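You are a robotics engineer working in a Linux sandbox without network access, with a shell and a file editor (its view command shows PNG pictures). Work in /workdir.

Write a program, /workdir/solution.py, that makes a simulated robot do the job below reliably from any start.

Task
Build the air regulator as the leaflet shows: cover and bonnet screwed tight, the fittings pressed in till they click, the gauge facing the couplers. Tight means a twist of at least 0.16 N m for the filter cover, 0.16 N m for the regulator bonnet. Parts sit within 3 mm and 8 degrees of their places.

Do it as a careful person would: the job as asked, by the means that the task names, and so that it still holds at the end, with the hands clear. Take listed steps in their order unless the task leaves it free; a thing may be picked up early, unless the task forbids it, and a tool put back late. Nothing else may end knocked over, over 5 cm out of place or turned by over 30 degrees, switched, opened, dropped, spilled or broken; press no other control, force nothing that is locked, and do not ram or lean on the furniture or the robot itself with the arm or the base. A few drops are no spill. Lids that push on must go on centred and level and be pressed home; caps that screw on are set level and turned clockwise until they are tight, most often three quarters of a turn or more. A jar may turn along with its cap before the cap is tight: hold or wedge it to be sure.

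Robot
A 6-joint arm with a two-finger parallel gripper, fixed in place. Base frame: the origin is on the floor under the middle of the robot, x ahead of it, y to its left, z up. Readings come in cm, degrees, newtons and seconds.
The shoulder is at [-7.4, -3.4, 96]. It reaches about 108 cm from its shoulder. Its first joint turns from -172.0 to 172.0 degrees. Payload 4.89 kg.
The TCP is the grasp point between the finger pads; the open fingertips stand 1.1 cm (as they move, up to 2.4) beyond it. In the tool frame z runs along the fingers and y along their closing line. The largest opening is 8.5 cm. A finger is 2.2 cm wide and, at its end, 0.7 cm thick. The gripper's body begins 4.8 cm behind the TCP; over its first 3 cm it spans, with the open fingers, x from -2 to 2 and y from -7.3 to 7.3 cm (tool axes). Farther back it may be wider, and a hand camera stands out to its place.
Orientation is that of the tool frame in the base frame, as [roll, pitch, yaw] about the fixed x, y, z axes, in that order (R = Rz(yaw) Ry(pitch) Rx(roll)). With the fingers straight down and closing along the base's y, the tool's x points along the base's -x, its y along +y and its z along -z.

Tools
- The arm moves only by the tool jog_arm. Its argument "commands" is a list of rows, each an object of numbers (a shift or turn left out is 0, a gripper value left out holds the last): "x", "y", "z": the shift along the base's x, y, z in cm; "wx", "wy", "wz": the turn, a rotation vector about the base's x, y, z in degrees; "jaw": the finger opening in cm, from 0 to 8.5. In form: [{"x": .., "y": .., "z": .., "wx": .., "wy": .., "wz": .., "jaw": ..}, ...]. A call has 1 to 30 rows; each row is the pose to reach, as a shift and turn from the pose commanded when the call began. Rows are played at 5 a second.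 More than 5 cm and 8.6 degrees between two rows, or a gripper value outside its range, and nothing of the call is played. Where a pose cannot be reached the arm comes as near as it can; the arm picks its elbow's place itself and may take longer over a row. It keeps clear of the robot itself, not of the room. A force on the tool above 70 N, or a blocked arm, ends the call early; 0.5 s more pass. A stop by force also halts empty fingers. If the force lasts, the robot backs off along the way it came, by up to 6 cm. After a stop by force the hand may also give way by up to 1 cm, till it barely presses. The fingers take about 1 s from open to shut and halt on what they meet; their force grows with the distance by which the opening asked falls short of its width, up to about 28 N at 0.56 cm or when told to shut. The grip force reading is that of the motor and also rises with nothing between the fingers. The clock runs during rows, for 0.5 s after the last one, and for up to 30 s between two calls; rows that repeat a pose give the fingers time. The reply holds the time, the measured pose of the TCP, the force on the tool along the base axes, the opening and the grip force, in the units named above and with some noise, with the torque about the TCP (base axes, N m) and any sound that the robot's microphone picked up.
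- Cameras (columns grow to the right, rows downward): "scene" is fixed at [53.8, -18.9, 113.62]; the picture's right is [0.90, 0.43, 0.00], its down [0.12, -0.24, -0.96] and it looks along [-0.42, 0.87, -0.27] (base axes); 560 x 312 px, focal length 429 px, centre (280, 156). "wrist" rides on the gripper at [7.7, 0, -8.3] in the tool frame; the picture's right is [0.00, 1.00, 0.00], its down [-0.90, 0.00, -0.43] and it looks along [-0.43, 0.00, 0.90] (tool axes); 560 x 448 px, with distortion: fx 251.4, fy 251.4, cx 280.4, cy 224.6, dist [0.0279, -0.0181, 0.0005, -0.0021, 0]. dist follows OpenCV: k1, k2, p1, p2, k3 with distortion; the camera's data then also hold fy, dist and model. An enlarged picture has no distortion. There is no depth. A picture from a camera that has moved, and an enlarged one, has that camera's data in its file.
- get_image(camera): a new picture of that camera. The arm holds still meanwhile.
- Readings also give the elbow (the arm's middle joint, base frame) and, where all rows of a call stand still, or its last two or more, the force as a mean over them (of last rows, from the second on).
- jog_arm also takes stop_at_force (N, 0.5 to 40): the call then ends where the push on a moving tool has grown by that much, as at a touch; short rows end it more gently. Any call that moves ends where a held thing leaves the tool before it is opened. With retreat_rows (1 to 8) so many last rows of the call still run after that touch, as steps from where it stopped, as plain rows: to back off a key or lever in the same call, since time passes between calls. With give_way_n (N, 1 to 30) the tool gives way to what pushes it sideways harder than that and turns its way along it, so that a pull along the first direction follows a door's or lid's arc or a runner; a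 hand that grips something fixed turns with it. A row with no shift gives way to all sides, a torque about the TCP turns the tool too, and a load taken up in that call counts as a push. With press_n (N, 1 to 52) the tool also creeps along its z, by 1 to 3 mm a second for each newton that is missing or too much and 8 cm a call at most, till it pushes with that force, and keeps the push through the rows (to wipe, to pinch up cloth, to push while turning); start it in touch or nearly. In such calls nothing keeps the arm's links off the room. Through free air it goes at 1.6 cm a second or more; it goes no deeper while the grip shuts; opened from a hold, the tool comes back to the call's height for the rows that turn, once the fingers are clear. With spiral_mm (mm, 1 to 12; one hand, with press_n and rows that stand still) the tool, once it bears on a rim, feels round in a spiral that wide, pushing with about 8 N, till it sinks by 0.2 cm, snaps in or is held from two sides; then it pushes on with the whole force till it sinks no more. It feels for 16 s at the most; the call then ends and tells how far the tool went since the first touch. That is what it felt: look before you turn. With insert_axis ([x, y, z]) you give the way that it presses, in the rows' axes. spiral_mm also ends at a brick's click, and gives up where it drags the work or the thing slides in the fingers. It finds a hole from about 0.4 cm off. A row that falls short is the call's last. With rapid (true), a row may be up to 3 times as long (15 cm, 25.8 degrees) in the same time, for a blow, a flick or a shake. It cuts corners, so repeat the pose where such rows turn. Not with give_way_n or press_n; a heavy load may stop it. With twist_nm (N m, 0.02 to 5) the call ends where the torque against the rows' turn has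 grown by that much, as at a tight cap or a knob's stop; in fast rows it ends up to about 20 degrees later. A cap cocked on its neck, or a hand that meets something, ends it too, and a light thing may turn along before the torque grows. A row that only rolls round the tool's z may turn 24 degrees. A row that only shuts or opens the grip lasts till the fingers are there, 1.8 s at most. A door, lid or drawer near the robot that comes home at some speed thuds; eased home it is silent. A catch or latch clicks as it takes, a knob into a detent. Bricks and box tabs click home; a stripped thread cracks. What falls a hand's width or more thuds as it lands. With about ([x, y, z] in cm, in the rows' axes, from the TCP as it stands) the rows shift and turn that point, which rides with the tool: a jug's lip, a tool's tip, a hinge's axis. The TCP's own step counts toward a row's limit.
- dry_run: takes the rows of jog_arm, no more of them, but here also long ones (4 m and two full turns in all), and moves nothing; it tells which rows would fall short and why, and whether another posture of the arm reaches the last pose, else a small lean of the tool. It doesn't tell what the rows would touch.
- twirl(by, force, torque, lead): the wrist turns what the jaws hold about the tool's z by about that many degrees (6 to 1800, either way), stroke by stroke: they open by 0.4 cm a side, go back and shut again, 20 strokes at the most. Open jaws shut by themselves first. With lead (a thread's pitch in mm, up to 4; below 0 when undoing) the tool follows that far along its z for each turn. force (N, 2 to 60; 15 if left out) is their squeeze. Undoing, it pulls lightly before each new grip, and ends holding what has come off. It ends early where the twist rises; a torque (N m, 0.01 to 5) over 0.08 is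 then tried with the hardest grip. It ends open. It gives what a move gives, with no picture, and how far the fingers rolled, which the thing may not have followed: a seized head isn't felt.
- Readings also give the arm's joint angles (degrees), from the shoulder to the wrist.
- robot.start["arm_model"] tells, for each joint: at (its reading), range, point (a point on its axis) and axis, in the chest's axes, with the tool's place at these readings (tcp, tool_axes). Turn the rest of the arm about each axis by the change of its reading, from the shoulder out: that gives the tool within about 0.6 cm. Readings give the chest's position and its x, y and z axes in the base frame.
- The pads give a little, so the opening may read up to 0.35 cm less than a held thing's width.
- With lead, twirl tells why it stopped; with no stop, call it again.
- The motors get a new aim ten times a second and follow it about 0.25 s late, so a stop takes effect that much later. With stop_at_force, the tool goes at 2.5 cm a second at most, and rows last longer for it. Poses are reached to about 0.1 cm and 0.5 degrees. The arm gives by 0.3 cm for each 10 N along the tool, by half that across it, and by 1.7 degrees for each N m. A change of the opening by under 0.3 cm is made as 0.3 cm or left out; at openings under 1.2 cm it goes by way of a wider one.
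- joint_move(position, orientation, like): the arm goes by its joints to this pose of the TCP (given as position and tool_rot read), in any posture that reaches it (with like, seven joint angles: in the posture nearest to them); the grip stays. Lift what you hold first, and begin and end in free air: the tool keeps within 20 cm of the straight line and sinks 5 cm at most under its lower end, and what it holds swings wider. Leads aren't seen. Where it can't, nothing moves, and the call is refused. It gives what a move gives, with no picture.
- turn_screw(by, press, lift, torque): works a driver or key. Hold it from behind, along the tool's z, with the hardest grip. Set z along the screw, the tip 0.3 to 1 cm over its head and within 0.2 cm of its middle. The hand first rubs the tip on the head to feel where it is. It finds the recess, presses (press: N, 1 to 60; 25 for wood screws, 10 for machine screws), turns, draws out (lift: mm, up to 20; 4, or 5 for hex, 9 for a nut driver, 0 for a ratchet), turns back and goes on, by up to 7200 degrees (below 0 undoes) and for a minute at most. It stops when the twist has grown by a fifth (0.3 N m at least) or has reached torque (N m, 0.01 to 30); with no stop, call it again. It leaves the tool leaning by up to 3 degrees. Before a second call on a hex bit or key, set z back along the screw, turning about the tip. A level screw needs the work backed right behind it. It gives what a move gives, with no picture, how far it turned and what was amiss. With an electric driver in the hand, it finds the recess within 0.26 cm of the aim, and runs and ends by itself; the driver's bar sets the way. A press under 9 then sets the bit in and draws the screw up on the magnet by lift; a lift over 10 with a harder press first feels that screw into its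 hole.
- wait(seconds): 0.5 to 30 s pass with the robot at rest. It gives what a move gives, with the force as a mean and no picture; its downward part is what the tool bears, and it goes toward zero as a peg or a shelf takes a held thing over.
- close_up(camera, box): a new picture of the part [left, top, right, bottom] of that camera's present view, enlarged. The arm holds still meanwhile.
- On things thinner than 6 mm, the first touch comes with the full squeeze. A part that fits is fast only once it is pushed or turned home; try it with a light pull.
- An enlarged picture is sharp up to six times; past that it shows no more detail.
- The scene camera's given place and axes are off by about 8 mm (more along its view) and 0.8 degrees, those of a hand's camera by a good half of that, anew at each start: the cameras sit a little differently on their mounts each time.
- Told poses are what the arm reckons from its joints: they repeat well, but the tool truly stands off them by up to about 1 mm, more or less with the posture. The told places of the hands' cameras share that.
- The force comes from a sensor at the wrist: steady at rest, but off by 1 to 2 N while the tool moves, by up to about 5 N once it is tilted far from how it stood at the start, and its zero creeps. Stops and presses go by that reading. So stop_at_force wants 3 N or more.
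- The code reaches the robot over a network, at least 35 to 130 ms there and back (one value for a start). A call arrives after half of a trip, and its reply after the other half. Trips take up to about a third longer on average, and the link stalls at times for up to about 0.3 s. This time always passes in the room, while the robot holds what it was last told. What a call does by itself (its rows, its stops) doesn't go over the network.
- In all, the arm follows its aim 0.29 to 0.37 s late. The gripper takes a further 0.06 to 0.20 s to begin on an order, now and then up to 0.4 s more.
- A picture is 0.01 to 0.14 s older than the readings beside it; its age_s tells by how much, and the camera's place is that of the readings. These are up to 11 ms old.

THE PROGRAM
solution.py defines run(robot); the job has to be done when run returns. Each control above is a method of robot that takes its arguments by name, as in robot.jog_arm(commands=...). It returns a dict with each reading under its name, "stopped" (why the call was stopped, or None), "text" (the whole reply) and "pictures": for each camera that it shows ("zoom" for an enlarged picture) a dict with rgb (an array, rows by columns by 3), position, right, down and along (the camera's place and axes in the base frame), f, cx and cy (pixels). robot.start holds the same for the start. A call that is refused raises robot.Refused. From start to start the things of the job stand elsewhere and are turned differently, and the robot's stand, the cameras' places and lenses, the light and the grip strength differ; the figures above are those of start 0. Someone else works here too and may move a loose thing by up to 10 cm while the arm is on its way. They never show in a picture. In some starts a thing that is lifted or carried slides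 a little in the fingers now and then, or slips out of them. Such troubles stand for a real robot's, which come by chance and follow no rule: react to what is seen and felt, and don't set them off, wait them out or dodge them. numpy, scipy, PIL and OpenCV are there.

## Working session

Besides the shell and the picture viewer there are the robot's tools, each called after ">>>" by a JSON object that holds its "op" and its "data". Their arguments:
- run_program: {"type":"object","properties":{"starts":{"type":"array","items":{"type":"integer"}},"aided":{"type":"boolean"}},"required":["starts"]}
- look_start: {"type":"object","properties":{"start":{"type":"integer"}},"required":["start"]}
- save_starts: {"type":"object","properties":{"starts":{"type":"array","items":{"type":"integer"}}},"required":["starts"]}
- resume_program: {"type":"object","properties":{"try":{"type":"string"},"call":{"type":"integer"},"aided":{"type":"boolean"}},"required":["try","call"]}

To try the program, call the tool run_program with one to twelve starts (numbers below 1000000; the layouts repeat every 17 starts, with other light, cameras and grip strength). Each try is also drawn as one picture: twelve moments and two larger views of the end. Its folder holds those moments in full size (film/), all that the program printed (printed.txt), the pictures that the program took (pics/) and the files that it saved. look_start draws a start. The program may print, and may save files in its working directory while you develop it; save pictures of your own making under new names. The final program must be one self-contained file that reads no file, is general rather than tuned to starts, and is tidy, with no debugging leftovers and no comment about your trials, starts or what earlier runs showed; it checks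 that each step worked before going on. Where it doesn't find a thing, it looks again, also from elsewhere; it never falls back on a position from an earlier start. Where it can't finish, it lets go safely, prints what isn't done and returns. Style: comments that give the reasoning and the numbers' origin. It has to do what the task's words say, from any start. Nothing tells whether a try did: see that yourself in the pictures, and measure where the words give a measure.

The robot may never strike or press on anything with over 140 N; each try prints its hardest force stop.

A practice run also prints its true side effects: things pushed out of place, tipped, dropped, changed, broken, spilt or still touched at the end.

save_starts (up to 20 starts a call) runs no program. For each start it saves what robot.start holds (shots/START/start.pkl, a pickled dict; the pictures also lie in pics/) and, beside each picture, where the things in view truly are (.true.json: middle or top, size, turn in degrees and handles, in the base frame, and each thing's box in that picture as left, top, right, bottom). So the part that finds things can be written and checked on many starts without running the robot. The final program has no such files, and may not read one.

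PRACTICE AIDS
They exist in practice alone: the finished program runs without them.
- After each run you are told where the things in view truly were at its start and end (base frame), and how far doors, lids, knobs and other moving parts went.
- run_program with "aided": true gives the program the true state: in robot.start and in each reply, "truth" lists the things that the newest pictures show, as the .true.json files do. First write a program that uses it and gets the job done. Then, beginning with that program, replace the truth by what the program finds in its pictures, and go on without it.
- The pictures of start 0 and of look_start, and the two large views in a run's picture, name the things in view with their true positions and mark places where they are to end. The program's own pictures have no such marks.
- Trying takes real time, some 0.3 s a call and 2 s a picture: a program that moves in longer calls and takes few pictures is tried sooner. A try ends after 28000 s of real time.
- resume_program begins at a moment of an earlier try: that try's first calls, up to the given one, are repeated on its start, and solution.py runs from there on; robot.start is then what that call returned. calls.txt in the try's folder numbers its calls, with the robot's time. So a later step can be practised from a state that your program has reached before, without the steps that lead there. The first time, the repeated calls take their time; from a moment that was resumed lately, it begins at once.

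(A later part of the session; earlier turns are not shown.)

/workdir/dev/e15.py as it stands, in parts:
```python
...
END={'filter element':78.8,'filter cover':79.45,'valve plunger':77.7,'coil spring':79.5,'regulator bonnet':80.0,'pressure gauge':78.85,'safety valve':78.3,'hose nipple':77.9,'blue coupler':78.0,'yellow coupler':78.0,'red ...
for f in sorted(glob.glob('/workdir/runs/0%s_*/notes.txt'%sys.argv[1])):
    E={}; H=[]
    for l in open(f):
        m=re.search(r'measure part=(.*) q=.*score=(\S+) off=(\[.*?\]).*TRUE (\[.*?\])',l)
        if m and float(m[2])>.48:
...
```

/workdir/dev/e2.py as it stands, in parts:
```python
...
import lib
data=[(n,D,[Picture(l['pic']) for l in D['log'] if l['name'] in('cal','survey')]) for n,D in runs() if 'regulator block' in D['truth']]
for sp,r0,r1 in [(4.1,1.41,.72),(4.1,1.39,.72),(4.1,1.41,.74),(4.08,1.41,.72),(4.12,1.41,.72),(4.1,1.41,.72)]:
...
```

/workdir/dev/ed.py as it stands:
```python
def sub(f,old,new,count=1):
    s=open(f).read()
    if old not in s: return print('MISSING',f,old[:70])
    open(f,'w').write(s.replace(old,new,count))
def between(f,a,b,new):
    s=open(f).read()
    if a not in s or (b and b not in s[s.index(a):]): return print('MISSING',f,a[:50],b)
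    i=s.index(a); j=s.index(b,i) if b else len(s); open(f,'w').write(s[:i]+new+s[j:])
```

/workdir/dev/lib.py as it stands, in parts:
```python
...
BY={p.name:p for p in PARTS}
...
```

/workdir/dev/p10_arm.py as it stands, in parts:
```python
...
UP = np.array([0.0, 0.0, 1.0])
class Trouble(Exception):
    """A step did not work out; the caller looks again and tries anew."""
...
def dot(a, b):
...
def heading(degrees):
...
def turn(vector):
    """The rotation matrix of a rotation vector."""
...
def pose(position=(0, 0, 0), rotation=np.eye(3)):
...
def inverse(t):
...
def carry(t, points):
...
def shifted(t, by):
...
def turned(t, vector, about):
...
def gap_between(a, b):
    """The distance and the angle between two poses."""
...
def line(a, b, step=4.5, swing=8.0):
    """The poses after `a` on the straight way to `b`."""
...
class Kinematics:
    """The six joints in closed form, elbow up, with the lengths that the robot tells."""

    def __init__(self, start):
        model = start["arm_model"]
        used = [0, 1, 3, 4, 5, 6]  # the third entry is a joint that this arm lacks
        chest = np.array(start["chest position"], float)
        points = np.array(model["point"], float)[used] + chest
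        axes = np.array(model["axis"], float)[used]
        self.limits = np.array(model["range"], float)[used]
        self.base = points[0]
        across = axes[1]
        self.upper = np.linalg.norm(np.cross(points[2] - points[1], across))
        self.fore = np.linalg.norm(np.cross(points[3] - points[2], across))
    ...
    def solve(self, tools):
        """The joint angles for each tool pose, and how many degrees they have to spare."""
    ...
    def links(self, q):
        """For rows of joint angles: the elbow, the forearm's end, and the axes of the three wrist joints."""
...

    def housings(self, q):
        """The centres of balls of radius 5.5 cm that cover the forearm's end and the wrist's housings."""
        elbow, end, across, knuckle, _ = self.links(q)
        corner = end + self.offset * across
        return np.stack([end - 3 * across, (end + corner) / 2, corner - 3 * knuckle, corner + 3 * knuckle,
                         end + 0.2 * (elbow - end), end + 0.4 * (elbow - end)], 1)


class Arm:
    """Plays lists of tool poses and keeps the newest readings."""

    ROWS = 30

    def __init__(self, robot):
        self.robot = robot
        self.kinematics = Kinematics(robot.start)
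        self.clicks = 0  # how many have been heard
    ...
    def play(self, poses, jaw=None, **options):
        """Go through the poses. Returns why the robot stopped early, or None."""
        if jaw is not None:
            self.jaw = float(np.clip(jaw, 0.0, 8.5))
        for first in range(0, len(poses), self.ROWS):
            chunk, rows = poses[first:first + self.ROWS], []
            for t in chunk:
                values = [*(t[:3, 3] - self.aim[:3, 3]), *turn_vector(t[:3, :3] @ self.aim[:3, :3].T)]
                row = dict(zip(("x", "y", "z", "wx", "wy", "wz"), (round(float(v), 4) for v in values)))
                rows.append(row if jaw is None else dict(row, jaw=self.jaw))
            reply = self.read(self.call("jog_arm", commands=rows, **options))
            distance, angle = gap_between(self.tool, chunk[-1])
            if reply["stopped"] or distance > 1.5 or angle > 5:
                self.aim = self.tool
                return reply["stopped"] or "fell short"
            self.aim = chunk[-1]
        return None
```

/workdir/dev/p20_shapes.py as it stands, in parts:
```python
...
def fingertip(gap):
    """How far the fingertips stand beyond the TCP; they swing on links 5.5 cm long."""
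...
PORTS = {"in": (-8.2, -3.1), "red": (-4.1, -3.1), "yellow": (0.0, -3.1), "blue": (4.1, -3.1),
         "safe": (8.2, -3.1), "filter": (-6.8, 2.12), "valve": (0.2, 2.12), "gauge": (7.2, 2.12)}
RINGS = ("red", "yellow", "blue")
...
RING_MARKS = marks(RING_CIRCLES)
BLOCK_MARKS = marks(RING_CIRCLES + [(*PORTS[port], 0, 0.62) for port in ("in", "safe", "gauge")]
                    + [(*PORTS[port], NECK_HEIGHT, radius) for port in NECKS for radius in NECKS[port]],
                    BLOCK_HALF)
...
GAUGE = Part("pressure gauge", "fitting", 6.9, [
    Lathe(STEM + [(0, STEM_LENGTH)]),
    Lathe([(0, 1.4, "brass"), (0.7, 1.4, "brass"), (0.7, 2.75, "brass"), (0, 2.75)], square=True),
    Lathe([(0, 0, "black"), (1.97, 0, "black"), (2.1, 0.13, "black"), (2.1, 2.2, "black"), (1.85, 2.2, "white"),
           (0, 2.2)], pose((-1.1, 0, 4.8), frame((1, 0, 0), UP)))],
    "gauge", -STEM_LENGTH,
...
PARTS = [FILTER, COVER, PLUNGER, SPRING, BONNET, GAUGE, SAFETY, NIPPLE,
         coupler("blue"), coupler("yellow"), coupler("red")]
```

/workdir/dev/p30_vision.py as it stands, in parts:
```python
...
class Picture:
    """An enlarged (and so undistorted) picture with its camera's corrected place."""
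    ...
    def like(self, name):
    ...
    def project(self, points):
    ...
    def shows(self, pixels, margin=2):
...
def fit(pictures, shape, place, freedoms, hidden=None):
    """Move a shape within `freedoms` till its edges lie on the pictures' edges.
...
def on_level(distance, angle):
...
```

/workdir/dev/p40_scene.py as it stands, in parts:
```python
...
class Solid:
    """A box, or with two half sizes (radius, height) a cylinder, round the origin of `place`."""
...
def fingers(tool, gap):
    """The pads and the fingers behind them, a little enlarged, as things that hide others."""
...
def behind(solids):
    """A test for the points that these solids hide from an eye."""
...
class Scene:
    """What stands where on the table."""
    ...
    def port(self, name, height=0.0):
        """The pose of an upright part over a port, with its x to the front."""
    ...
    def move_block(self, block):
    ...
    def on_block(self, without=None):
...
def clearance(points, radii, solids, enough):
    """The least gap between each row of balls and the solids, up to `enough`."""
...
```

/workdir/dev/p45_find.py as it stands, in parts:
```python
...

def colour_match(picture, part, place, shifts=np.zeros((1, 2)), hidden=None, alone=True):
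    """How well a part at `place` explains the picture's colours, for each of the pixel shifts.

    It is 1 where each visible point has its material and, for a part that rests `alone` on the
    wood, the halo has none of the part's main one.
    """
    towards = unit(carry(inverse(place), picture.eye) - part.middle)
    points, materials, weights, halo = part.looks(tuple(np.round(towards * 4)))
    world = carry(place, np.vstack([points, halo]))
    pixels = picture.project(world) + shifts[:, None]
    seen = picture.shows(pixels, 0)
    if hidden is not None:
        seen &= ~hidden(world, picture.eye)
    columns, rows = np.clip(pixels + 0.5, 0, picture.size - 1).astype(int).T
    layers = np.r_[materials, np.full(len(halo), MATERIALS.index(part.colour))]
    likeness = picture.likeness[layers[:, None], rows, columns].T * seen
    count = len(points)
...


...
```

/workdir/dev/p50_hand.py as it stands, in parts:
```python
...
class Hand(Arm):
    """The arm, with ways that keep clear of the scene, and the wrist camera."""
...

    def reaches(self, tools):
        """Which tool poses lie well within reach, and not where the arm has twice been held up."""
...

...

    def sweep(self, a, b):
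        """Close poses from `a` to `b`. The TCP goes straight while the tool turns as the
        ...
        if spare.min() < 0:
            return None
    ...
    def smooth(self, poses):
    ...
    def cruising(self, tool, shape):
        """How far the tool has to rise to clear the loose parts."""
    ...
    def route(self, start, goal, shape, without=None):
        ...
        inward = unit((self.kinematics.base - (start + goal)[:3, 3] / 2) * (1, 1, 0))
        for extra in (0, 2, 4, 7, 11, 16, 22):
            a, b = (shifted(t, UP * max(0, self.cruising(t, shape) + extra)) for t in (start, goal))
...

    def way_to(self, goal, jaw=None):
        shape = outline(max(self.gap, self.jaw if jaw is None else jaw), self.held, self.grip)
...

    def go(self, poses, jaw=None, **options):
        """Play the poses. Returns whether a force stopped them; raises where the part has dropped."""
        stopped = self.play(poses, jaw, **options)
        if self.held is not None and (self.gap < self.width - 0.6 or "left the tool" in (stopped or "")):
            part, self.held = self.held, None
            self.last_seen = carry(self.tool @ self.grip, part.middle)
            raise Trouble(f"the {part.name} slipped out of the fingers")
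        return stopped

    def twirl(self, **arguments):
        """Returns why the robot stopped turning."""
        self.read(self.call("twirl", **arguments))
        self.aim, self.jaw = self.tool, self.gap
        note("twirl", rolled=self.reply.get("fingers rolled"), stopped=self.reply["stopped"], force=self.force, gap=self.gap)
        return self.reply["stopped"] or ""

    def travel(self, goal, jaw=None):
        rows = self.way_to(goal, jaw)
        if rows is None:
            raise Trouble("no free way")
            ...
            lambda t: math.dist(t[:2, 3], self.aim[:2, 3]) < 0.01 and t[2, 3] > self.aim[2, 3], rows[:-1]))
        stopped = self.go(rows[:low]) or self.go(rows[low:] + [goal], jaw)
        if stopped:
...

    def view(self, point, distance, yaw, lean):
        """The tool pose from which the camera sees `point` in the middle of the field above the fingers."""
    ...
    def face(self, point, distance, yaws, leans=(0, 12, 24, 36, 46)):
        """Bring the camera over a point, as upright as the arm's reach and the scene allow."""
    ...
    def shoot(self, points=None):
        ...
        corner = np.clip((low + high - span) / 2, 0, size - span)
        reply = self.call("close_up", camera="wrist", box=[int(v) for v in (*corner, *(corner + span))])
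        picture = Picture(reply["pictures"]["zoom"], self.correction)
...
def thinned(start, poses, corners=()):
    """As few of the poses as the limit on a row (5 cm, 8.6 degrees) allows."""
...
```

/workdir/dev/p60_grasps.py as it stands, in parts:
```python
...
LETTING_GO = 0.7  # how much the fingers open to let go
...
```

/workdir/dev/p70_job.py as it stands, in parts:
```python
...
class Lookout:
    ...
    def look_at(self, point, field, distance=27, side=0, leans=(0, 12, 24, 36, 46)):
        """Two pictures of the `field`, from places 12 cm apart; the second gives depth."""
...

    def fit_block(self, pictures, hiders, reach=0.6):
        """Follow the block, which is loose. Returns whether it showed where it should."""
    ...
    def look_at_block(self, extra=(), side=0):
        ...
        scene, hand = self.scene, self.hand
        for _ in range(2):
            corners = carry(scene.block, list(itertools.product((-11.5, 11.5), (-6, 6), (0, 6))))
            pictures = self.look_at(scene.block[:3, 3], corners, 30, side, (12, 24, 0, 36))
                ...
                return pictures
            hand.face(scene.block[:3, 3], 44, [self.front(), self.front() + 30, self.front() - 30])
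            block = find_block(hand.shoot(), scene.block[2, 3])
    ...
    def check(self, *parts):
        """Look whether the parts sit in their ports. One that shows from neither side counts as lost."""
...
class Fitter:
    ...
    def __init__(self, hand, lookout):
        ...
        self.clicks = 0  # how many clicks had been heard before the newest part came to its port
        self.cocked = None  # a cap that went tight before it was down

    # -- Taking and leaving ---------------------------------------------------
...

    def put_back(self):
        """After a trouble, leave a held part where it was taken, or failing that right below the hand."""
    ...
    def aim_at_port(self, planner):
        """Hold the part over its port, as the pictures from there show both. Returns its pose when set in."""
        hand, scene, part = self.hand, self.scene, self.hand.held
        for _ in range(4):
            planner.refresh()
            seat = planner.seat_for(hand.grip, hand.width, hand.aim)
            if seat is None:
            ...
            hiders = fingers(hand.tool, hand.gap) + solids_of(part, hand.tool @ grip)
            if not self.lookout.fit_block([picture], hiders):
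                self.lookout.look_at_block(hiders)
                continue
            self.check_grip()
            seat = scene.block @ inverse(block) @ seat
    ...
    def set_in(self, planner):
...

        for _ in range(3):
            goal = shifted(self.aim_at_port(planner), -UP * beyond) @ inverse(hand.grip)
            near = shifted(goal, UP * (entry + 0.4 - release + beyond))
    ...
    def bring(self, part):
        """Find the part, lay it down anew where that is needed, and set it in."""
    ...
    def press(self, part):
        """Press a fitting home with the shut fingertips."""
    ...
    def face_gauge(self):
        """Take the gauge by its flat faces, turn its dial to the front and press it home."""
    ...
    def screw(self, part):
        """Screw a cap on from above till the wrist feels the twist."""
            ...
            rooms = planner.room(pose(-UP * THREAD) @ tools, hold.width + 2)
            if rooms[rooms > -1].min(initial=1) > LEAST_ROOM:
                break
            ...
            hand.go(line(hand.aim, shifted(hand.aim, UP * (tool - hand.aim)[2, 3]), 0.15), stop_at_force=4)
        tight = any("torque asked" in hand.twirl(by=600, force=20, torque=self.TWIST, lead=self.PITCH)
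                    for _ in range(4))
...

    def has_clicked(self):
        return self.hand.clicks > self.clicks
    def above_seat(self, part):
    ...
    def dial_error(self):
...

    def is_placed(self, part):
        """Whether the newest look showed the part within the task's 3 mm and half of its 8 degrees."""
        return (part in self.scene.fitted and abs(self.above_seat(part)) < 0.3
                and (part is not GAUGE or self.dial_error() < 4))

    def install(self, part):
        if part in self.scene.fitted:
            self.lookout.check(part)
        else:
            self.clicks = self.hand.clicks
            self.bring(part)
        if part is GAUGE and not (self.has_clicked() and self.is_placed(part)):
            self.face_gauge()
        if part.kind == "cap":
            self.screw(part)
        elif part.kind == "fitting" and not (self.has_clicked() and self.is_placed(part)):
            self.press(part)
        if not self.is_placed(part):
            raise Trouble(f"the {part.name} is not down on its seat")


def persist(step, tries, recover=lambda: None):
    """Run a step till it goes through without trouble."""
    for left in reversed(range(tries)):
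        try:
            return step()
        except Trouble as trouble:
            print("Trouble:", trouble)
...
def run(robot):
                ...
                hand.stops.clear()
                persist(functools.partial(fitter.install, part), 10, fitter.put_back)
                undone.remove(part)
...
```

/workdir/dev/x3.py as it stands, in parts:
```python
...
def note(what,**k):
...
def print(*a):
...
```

View /tmp/a.png

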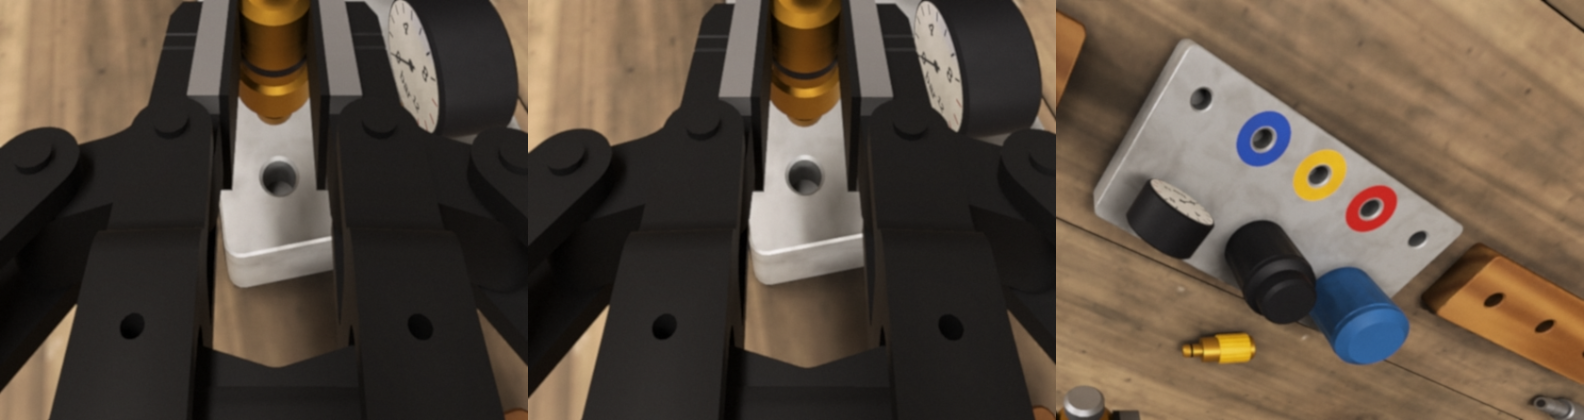

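```bash
cd /workdir/dev; cat > /tmp/e.py <<'E'
from ed import *
between('p40_scene.py','def fingers(tool, gap):','def behind(','''def fingers(tool, gap):
    """The pads, the fingers, their links and the palm, a little enlarged, as things that hide others."""
    tip = fingertip(gap)
    return [Solid(tool @ pose((0, side * (gap / 2 + out), tip - back)), half) for side in (1, -1)
            for out, back, half in ((0.33, 1.85, (1.17, 0.4, 1.95)), (1.0, 2.4, (0.8, 0.5, 1.9)),
                                    (2.3, 6.6, (1.7, 2.3, 2.9)))] + [Solid(tool @ pose(-7.8 * UP), (2, 6, 2.6))]


''')
E
PYTHONPATH=. python /tmp/e.py; cat > e17.py <<'E'
from lib import *
ims=[]
for a in sys.argv[1:]:
    run,i=a.split(':'); d=pickle.load(open('/workdir/runs/%s/log2.pkl'%run,'rb')); i=int(i)
    shot=d['log'][i-1][2]['pictures']['zoom']; pic=Picture(shot,d['correction'])
    A=Hand(type('R',(),{'start':d['start']})); tool=pic.told@inverse(A.mount)
    gap=[r['finger_gap'] for n,k,r in d['log'][:i] if 'finger_gap' in r][-1]
    im=shot['rgb'].copy(); u,v=np.meshgrid(np.arange(0,im.shape[1],4),np.arange(0,im.shape[0],4)); px=np.c_[u.ravel(),v.ravel()]
    rays=np.c_[(px-pic.centre)/pic.f,np.ones(len(px))]@pic.camera[:3,:3].T
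    h=behind(fingers(tool,gap))(pic.eye+40*rays,pic.eye)
    im=np.uint8(255*(im/255.)**.6); im[px[h,1],px[h,0]]=(0,255,0); ims.append(im)
cv2.imwrite('/tmp/a.png',np.hstack([cv2.resize(i,(525,420),interpolation=cv2.INTER_AREA) for i in ims])[...,::-1])
E
rm -f /tmp/a.png; python e17.py 024_start35:217 024_start32:38 024_start34:167
```

```text
(no output)
```

View /tmp/a.png

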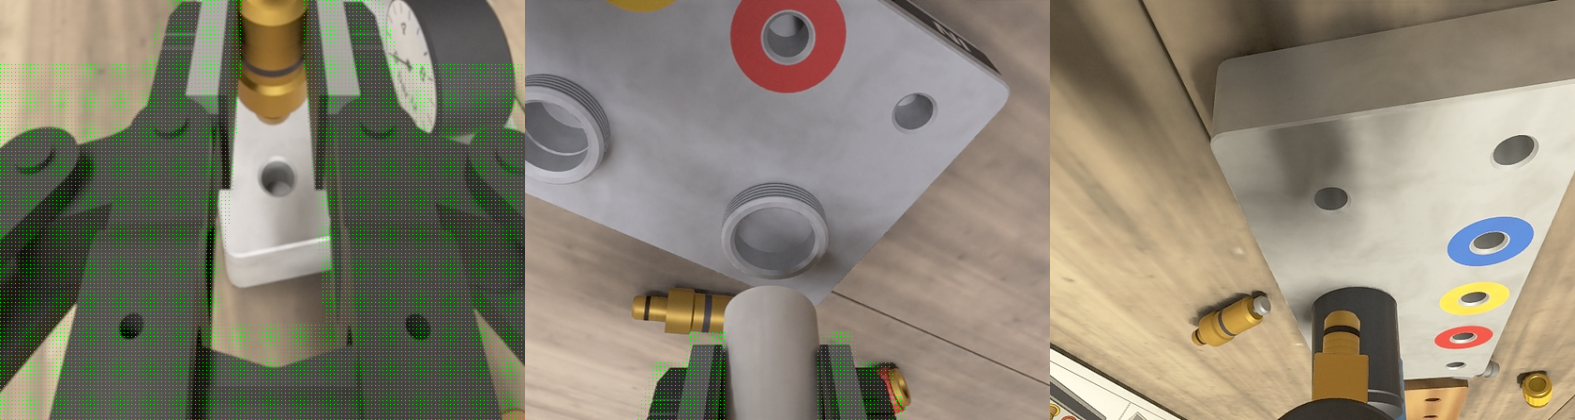

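```bash
cd /workdir/dev; cat > e18.py <<'E'
from lib import *
import re
rng=np.random.default_rng(0)
for f in sorted(glob.glob('/workdir/runs/02[24]_*/notes.txt')):
    d=pickle.load(open(f.replace('notes.txt','log2.pkl'),'rb')); L=d['log']
    ms=[(int(l.split()[0]),re.search(r'part=(.*) q=',l)[1]) for l in open(f) if ' measure ' in l]
    s=''
    for i,name in (ms[0],ms[-1]):
        shots=[r['pictures']['zoom'] for n,k,r in L[:i] if n=='close_up'][-2:]
        pics=[Picture(x,d['correction']) for x in shots]
        T={}
        for n,k,r in L[:i]:
            for t in r.get('truth') or []: T[t['name']]=t
        t=T['regulator block']; B=pose((*t['centre'][:2],d['block'][2,3]),turn(UP*t['yaw']))
        S=Scene(B)
        for p in PARTS[:PARTS.index(BY[name])+1]: S.places[p]=S.port(p.port,p.seat); S.fitted.add(p)
        B,q=fit(pics,BLOCK_MARKS,B,on_level(.6,3),behind(S.on_block())); S.move_block(B)
        qr=fit(pics,RING_MARKS,B,on_level(.05,.2),behind(S.on_block()))[1]
        W=[];WR=[]
        for k in range(8):
            sh=heading(rng.uniform(0,360))*rng.uniform(1.5,7) if k>1 else B[:3,0]*(4.1,-2)[k]
            b=shifted(turned(B,UP*rng.normal()*5*(k>1),B[:3,3]),sh); S.move_block(b)
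            b2,q2=fit(pics,BLOCK_MARKS,b,on_level(*((.6,3),(2,10))[k%2]),behind(S.on_block()))
            if gap_between(b2,B)[0]>.4: W.append(q2); WR.append(fit(pics,RING_MARKS,b2,on_level(.05,.2),behind(S.on_block()))[1])
        s+=' | q %.2f ring %.2f wrong %s'%(q,qr,np.sort(W)[::-1][:3].round(2))
    print(f.split('/')[-2],s)
E
python e18.py
```

```text
022_start30  | q 0.59 ring 0.94 wrong [0.34 0.34 0.18] | q 0.83 ring 0.96 wrong [0.57 0.33 0.32]
022_start31  | q 0.68 ring 0.90 wrong [0.37 0.37 0.21] | q 0.84 ring 0.94 wrong [0.52 0.33 0.31]
024_start30  | q 0.57 ring 0.89 wrong [0.34 0.09 0.07] | q 0.69 ring 0.97 wrong [0.45 0.12 0.12]
024_start32  | q 0.54 ring 0.80 wrong [0.34 0.1  0.08] | q 0.58 ring 0.83 wrong [0.36 0.17 0.12]
024_start33  | q 0.64 ring 0.91 wrong [0.35 0.19 0.19] | q 0.87 ring 0.97 wrong [0.53 0.18 0.17]
024_start34  | q 0.60 ring 0.82 wrong [0.32 0.22 0.08] | q 0.81 ring 0.91 wrong [0.45 0.28 0.24]
024_start35  | q 0.58 ring 0.90 wrong [0.34 0.18 0.1 ] | q 0.70 ring 0.89 wrong [0.41 0.18 0.13]
024_start36  | q 0.61 ring 0.94 wrong [0.33 0.32 0.1 ] | q 0.76 ring 0.98 wrong [0.37 0.2  0.17]
024_start37  | q 0.63 ring 0.94 wrong [0.38 0.36 0.19] | q 0.80 ring 0.98 wrong [0.53 0.4  0.1 ]
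024_start38  | q 0.61 ring 0.91 wrong [0.38 0.37 0.37] | q 0.78 ring 0.86 wrong [0.45 0.29 0.27]
```

```bash
cd /workdir/dev; cat > /tmp/e.py <<'E'
from ed import *
between('p10_arm.py','    def housings(self, q):','class Arm:','''    def housings(self, q):
        """The centres of balls that cover the forearm's end and the wrist's housings."""
        elbow, end, across, knuckle, _ = self.links(q)
        corner = end + self.offset * across
        return np.stack([end + k * across for k in (-2, 1, 4.5, 8.5)] + [corner + k * knuckle for k in (-2, 2)]
                        + [end + k * (elbow - end) for k in (0.15, 0.3, 0.45)], 1)


''')
sub('p10_arm.py','''    """The six joints in closed form, elbow up, with the lengths that the robot tells."""

''','''    """The six joints in closed form, elbow up, with the lengths that the robot tells."""

    HOUSING = 6.6  # the radius of the balls round the forearm and the wrist

''')
between('p10_arm.py','''            distance, angle = gap_between(self.tool, chunk[-1])
''','''            self.aim = chunk[-1]''','''            stopped = reply["stopped"] or ("out of reach" if "out of reach" in reply["text"] else "")
            if stopped or gap_between(self.tool, chunk[-1])[0] > 1.5:
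                self.aim = self.tool
                return stopped or "fell short"
''')
sub('p10_arm.py','''            self.aim = chunk[-1]
        return None''','''            self.aim = chunk[-1]
        return ""''')
sub('p10_arm.py','Returns why the robot stopped early, or None.','Returns why the robot stopped early, if it did.')

between('p50_hand.py','    def reaches(self','    def sweep(self','''    def reaches(self, tools, spare=3):
        """Which tool poses lie within reach with so many degrees to spare, and not where the arm
        has twice been held up."""
        tools, stops = np.asarray(tools), np.reshape(self.stops, (-1, 4, 4))
        distances = np.linalg.norm(tools[:, None, :3, 3] - stops[:, :3, 3], axis=-1)
        cosines = (np.einsum("aij,bij->ab", tools[:, :3, :3], stops[:, :3, :3]) - 1) / 2
        near = (distances < 4) & (cosines > math.cos(math.radians(20)))
        return (self.kinematics.solve(tools)[1] > spare) & (near.sum(1) < 2)

    def room(self, tools, shape, solids, enough=0.7, spare=3):
        """The least gap round the balls `shape` and the wrist, for each tool pose; -inf where the
        pose is out of reach."""
        tools = np.asarray(tools)
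        gaps, reached = np.full(len(tools), -np.inf), self.reaches(tools, spare)
        if reached.any():
            tools = tools[reached]
            housings = self.kinematics.housings(self.kinematics.solve(tools)[0])
            count = housings.shape[1]
            points = shape[:, :3] @ tools[:, :3, :3].transpose(0, 2, 1) + tools[:, None, :3, 3]
            points, radii = np.hstack([points, housings]), np.r_[shape[:, 3], [Kinematics.HOUSING] * count]
            # The table's height is known best, so the hand may come nearer to it.
            gaps[reached] = 3 * ((points[..., 2] - radii).min(1) - self.scene.table)
            low = np.r_[shape[:, 2] > -7, [False] * count]
            for chosen in (low, ~low):  # the fingers apart from the rest: each then has few things near it
                gaps[reached] = np.minimum(gaps[reached], clearance(points[:, chosen], radii[chosen], solids, enough))
        return gaps

''')
between('p50_hand.py','        for extra in (0, 2, 4, 7, 11, 16, 22):','    def way_to(','''        starts, goals = ([shifted(t, UP * max(0, self.cruising(t, shape) + extra)) for extra in (0, 2, 4, 7, 11, 16, 22)]
                         for t in (start, goal))
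        # The way keeps 1 cm off everything, but it may lead out of a spot that has less.
        least = min(1.0, self.room(starts, shape, solids, 1.3, 0).max() - 0.2)
        for a, b in zip(starts, goals):
            straight = self.sweep(a, b)
            # A bend towards the robot goes round the leaflet, and one away from it round its own base.
            for bend in (0, 10, -10, 20) if straight else ():
                across = [shifted(t, inward * bend * math.sin(math.pi * (k + 1) / len(straight)))
                          for k, t in enumerate(straight)]
                poses = line(start, a, 1) + across + line(b, goal, 1)
                needs = np.minimum(max(least, -3) + 0.1 * np.arange(len(across) + 1), 1.0)
                if ((bend == 0 or len(across) > 3 * abs(bend)) and self.smooth([start] + poses)
                        and np.all(self.room([a] + across, shape, solids, 1.3, 0) > needs)):
                    return thinned(start, poses, (a, b))
        return None

''')
between('p50_hand.py','    def go(self','    def twirl(','''    def go(self, poses, jaw=None, **options):
        """Play the poses. Returns whether a force on the tool stopped them; raises where the part
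        has dropped or the arm itself was held up."""
        way = [self.aim] + poses
        stopped = self.play(poses, jaw, **options)
        if self.held is not None and (self.gap < self.width - 0.6 or "left the tool" in stopped):
            part, self.held = self.held, None
            self.last_seen = carry(self.tool @ self.grip, part.middle)
            raise Trouble(f"the {part.name} slipped out of the fingers")
        if "blocked" in stopped or "out of reach" in stopped:
            self.stops += [self.tool] * 2
            # The way that it came is known to be free.
            reached = np.argmin([np.dot(gap_between(self.tool, t), (1, 0.3)) for t in way])
            back = way[:max(1, reached)][::-1]
            self.play(line(self.aim, back[0]) + back[1:])
            raise Trouble("the arm was held up")
        return stopped

''')
between('p50_hand.py','''        stopped = self.go(rows[:low]) or''','    def view(','''        if self.go(rows[:low]) or self.go(rows[low:] + [goal], jaw):
            self.stops += [self.tool] * 2
            raise Trouble("the hand met something on its way")

''')
sub('p70_job.py','rooms[rooms > -1].min(initial=1)','rooms[rooms > -np.inf].min(initial=1)')

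sub('p45_find.py','''def colour_match(''','''def rings_match(pictures, block, hidden):
    """Whether those of the rings that should show have their colours there."""
    values, out = [], np.array([heading(angle) for angle in range(0, 360, 20)])
    for picture, ring in itertools.product(pictures, RINGS):
        points = carry(block, (*PORTS[ring], 0) + 1.2 * out)
        pixels = picture.project(points)
        columns, rows = pixels[picture.shows(pixels) & ~hidden(points, picture.eye)].round().astype(int).T
        values += list(picture.like(ring)[rows, columns])
    return len(values) < 18 or np.mean(values) > 0.3


def colour_match(''')
between('p70_job.py','    def fit_block(','            hand.face(scene.block[:3, 3], 44','''    def fit_block(self, pictures, hiders=(), reach=0.6):
        """Follow the block, which is loose. Returns whether it showed where it should."""
        scene = self.scene
        hidden = behind([*hiders, *scene.on_block()])
        block, quality = fit(pictures, BLOCK_MARKS, scene.block, on_level(reach, 5 * reach), hidden)
        found = quality > 0.42 and rings_match(pictures, block, hidden)
        note("block", q=quality, found=found, shift=(block - scene.block)[:3, 3], turn=gap_between(block, scene.block)[1])
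        if found:
            scene.move_block(block)
        return found

    def look_at_block(self, side=0):
        """Two pictures of the block, to which it is fitted anew."""
        scene, hand = self.scene, self.hand
        for _ in range(2):
            corners = carry(scene.block, list(itertools.product((-11.5, 11.5), (-6, 6), (0, 6))))
            pictures = self.look_at(scene.block[:3, 3], corners, 30, side, (12, 24, 0, 36))
            if self.fit_block(pictures) or self.fit_block(pictures, reach=2.0):
                return pictures
''')
sub('p70_job.py','''        hand, scene, part = self.hand, self.scene, self.hand.held
        for _ in range(4):
''','''        hand, scene, part = self.hand, self.scene, self.hand.held
        looked = False
        for _ in range(4):
''')
sub('p70_job.py','''            if not self.lookout.fit_block([picture], hiders):
                self.lookout.look_at_block(hiders)
                continue
''','''            if not self.lookout.fit_block([picture], hiders) and not looked:
                # The block has moved, or too little of it shows past the fingers.
                self.lookout.look_at_block()
                looked = True
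                continue
''')
sub('p70_job.py','''        for _ in range(3):
            goal = shifted(self.aim_at_port''','''        for _ in range(2):
            goal = shifted(self.aim_at_port''')
between('p70_job.py','    def put_back(self):','        try:','''    def recover(self):
        """After a trouble, let go of a fitted part, and leave a held one where it was taken, or
        failing that right below the hand."""
        hand = self.hand
        if hand.held is None and hand.gap > hand.jaw + 0.3:
            hand.go([hand.aim] * 3, hand.gap + LETTING_GO)
''')
sub('p70_job.py','fitter.put_back','fitter.recover')
sub('p70_job.py','''        self.cocked = None  # a cap that went tight before it was down
''','''        self.rolled = 0.0  # how far the newest cap has been turned on
        self.cocked = None  # a cap that went tight before it was down
''')
between('p70_job.py','''        tight = any("torque asked"''','    def has_clicked','''            self.rolled = 0.0
        for _ in range(4):
            tight = "torque asked" in hand.twirl(by=600, force=20, torque=self.TWIST, lead=self.PITCH)
            self.rolled += hand.reply["fingers rolled"]
            if tight:
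                break
        hand.go(line(hand.aim, shifted(hand.aim, UP * 5), 1.0))
        self.lookout.check(part)
        # The thread has three turns. A cap that is tight within two, and still high, sits cocked.
        self.cocked = part if tight and self.rolled < 720 and self.above_seat(part) > 0.1 else None
        if not tight or self.cocked:
            raise Trouble(f"the {part.name} is not screwed home")

''')
between('p70_job.py','    def is_placed(','def persist(','''    def is_placed(self, part):
        """Whether the newest look showed the part on its seat, and the dial within half of the task's
        8 degrees. Pictures tell a height to 0.3 cm; a part that has caught on something is 0.6 cm high or more."""
        return (part in self.scene.fitted and self.above_seat(part) < 0.45
                and (part is not GAUGE or self.dial_error() < 4))

    def install(self, part):
        scene = self.scene
        if part in scene.fitted:
            self.lookout.check(part)
        else:
            self.clicks, self.rolled = self.hand.clicks, 0.0
            self.bring(part)
        if part is GAUGE and not (self.has_clicked() and self.is_placed(part)):
            self.face_gauge()
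        if part.kind == "cap":
            self.screw(part)
        elif part.kind == "fitting" and not (self.has_clicked() and self.is_placed(part)):
            self.press(part)
        if not self.is_placed(part):
            if part.kind == "insert":
                scene.fitted.discard(part)  # it has to be taken and set in anew
            raise Trouble(f"the {part.name} is not down on its seat")
        scene.places[part] = shifted(scene.places[part], -UP * self.above_seat(part))


''')
E
PYTHONPATH=. python /tmp/e.py; ./mk.sh x3.py; grep -n 'look_at_block(' p70_job.py; python - <<'E'
import pickle
d=pickle.load(open('/workdir/runs/024_start32/log2.pkl','rb'))
print([ (k,v) for k,v in d['log'][87][2].items() if k not in('truth','pictures')])
E
```

```text
122:        pictures = self.look_at_block(side=side)
149:    def look_at_block(self, side=0):
192:            pictures = self.look_at_block(side=side)
359:                self.lookout.look_at_block()
[('stopped', 'the twist at the wrist rose to the torque asked for'), ('text', 'time: 266.9\nposition: [36.18, 74.3, 80.82]\ntool_rot: [180.0, 0.2, 148.1]\nwrist_force: [-0.5, 0.1, 0.3]\nmean force: [-0.45, -0.02, 0.38]\nwrist_torque: [-0.01, -0.07, -0.01]\nfinger_gap: 6.12\ngrip_force: 0.0\njoint angles: [58.3, 52.5, 0.0, 63.0, 115.4, 90.2, 90.2]\nelbow: [23.11, 29.08, 121.89]\nchest position: [0.0, 0.01, 96.01]\nchest axes: [[1.0, 0.0, 0.0], [0.0, 1.0, 0.0], [0.0, 0.0, 1.0]]\nfingers rolled: 426.0\nstrokes: 5\nstopped: the twist at the wrist rose to the torque asked for'), ('time', 266.9), ('position', [36.18, 74.3, 80.82]), ('tool_rot', [180.0, 0.2, 148.1]), ('wrist_force', [-0.5, 0.1, 0.3]), ('mean force', [-0.45, -0.02, 0.38]), ('wrist_torque', [-0.01, -0.07, -0.01]), ('finger_gap', 6.12), ('grip_force', 0.0), ('joint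 angles', [58.3, 52.5, 0.0, 63.0, 115.4, 90.2, 90.2]), ('elbow', [23.11, 29.08, 121.89]), ('chest position', [0.0, 0.01, 96.01]), ('chest axes', [[1.0, 0.0, 0.0], [0.0, 1.0, 0.0], [0.0, 0.0, 1.0]]), ('fingers rolled', 426.0), ('strokes', 5)]
```

```bash
cd /workdir/dev; (python e12.py 0 5 > /tmp/o1 2>&1 &  python e12.py 5 10 > /tmp/o2 2>&1; wait); cat /tmp/o1 /tmp/o2 | cut -c1-130 | grep -v 'nipple'; rm -f /workdir/runs/0[01][0-9]_*/pics/* /workdir/runs/02[0-3]_*/pics/*
```

```text
013_start3
  red coupler       picks  152 | detour 2.68 first 2.21 lean 10 to [-15.  12.] up 0 (0.5 6.6)
014_start10
  safety valve      picks   29 | detour 2.78 first 1.04 lean 0 to [ 21. -18.] up -0 (0.3 3.2)
  yellow coupler    picks  283 direct 2.30 lean  25 bite 1.6 play 0.55 port 0.63 (2.4 0.0)
  red coupler       picks  335 direct 2.52 lean  45 bite 1.1 play 0.55 port 0.98 (3.5 0.0)
014_start11
  yellow coupler    picks   95 | detour 2.99 first 1.81 lean 25 to [21. 12.] up 0 (0.6 5.7)
014_start13
  filter cover      picks  298 | detour 3.18 first 2.21 lean 0 to [-30.  18.] up 0 (0.9 15.7)
  blue coupler      picks  245 | detour 3.13 first 2.21 lean 10 to [ 21. -18.] up 0 (0.6 4.3)
014_start15
  filter cover      picks  395 | detour 3.18 first 2.21 lean 0 to [-21.   3.] up 0 (1.3 9.7)
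  safety valve      picks   47 | detour 2.78 first 1.60 lean 30 to [-15. -18.] up -0 (0.3 2.0)
  red coupler       picks  135 direct 2.60 lean  50 bite 1.4 play 0.55 port 0.93 (2.1 0.0)
014_start16
  red coupler       picks  293 direct 2.60 lean  50 bite 1.4 play 0.55 port 0.93 (2.9 0.0)
014_start2
  red coupler       picks  187 | detour 2.68 first 2.21 lean -10 to [-12.  15.] up 0 (0.6 7.2)
014_start4
  safety valve      picks   82 direct 2.00 lean -15 bite 1.2 play 0.55 port 0.70 | detour 2.78 first 2.00 lean 10 to [ 3. 15.] up 
  yellow coupler    picks  215 | detour 2.99 first 2.21 lean 10 to [-30. -15.] up 0 (0.7 5.9)
  red coupler       picks  202 | detour 2.68 first 2.21 lean 10 to [ 3. 15.] up 0 (1.1 6.3)
014_start6
  red coupler       picks   12 | detour 2.68 first 1.06 lean 0 to [-15. -15.] up 0 (0.6 4.7)
```

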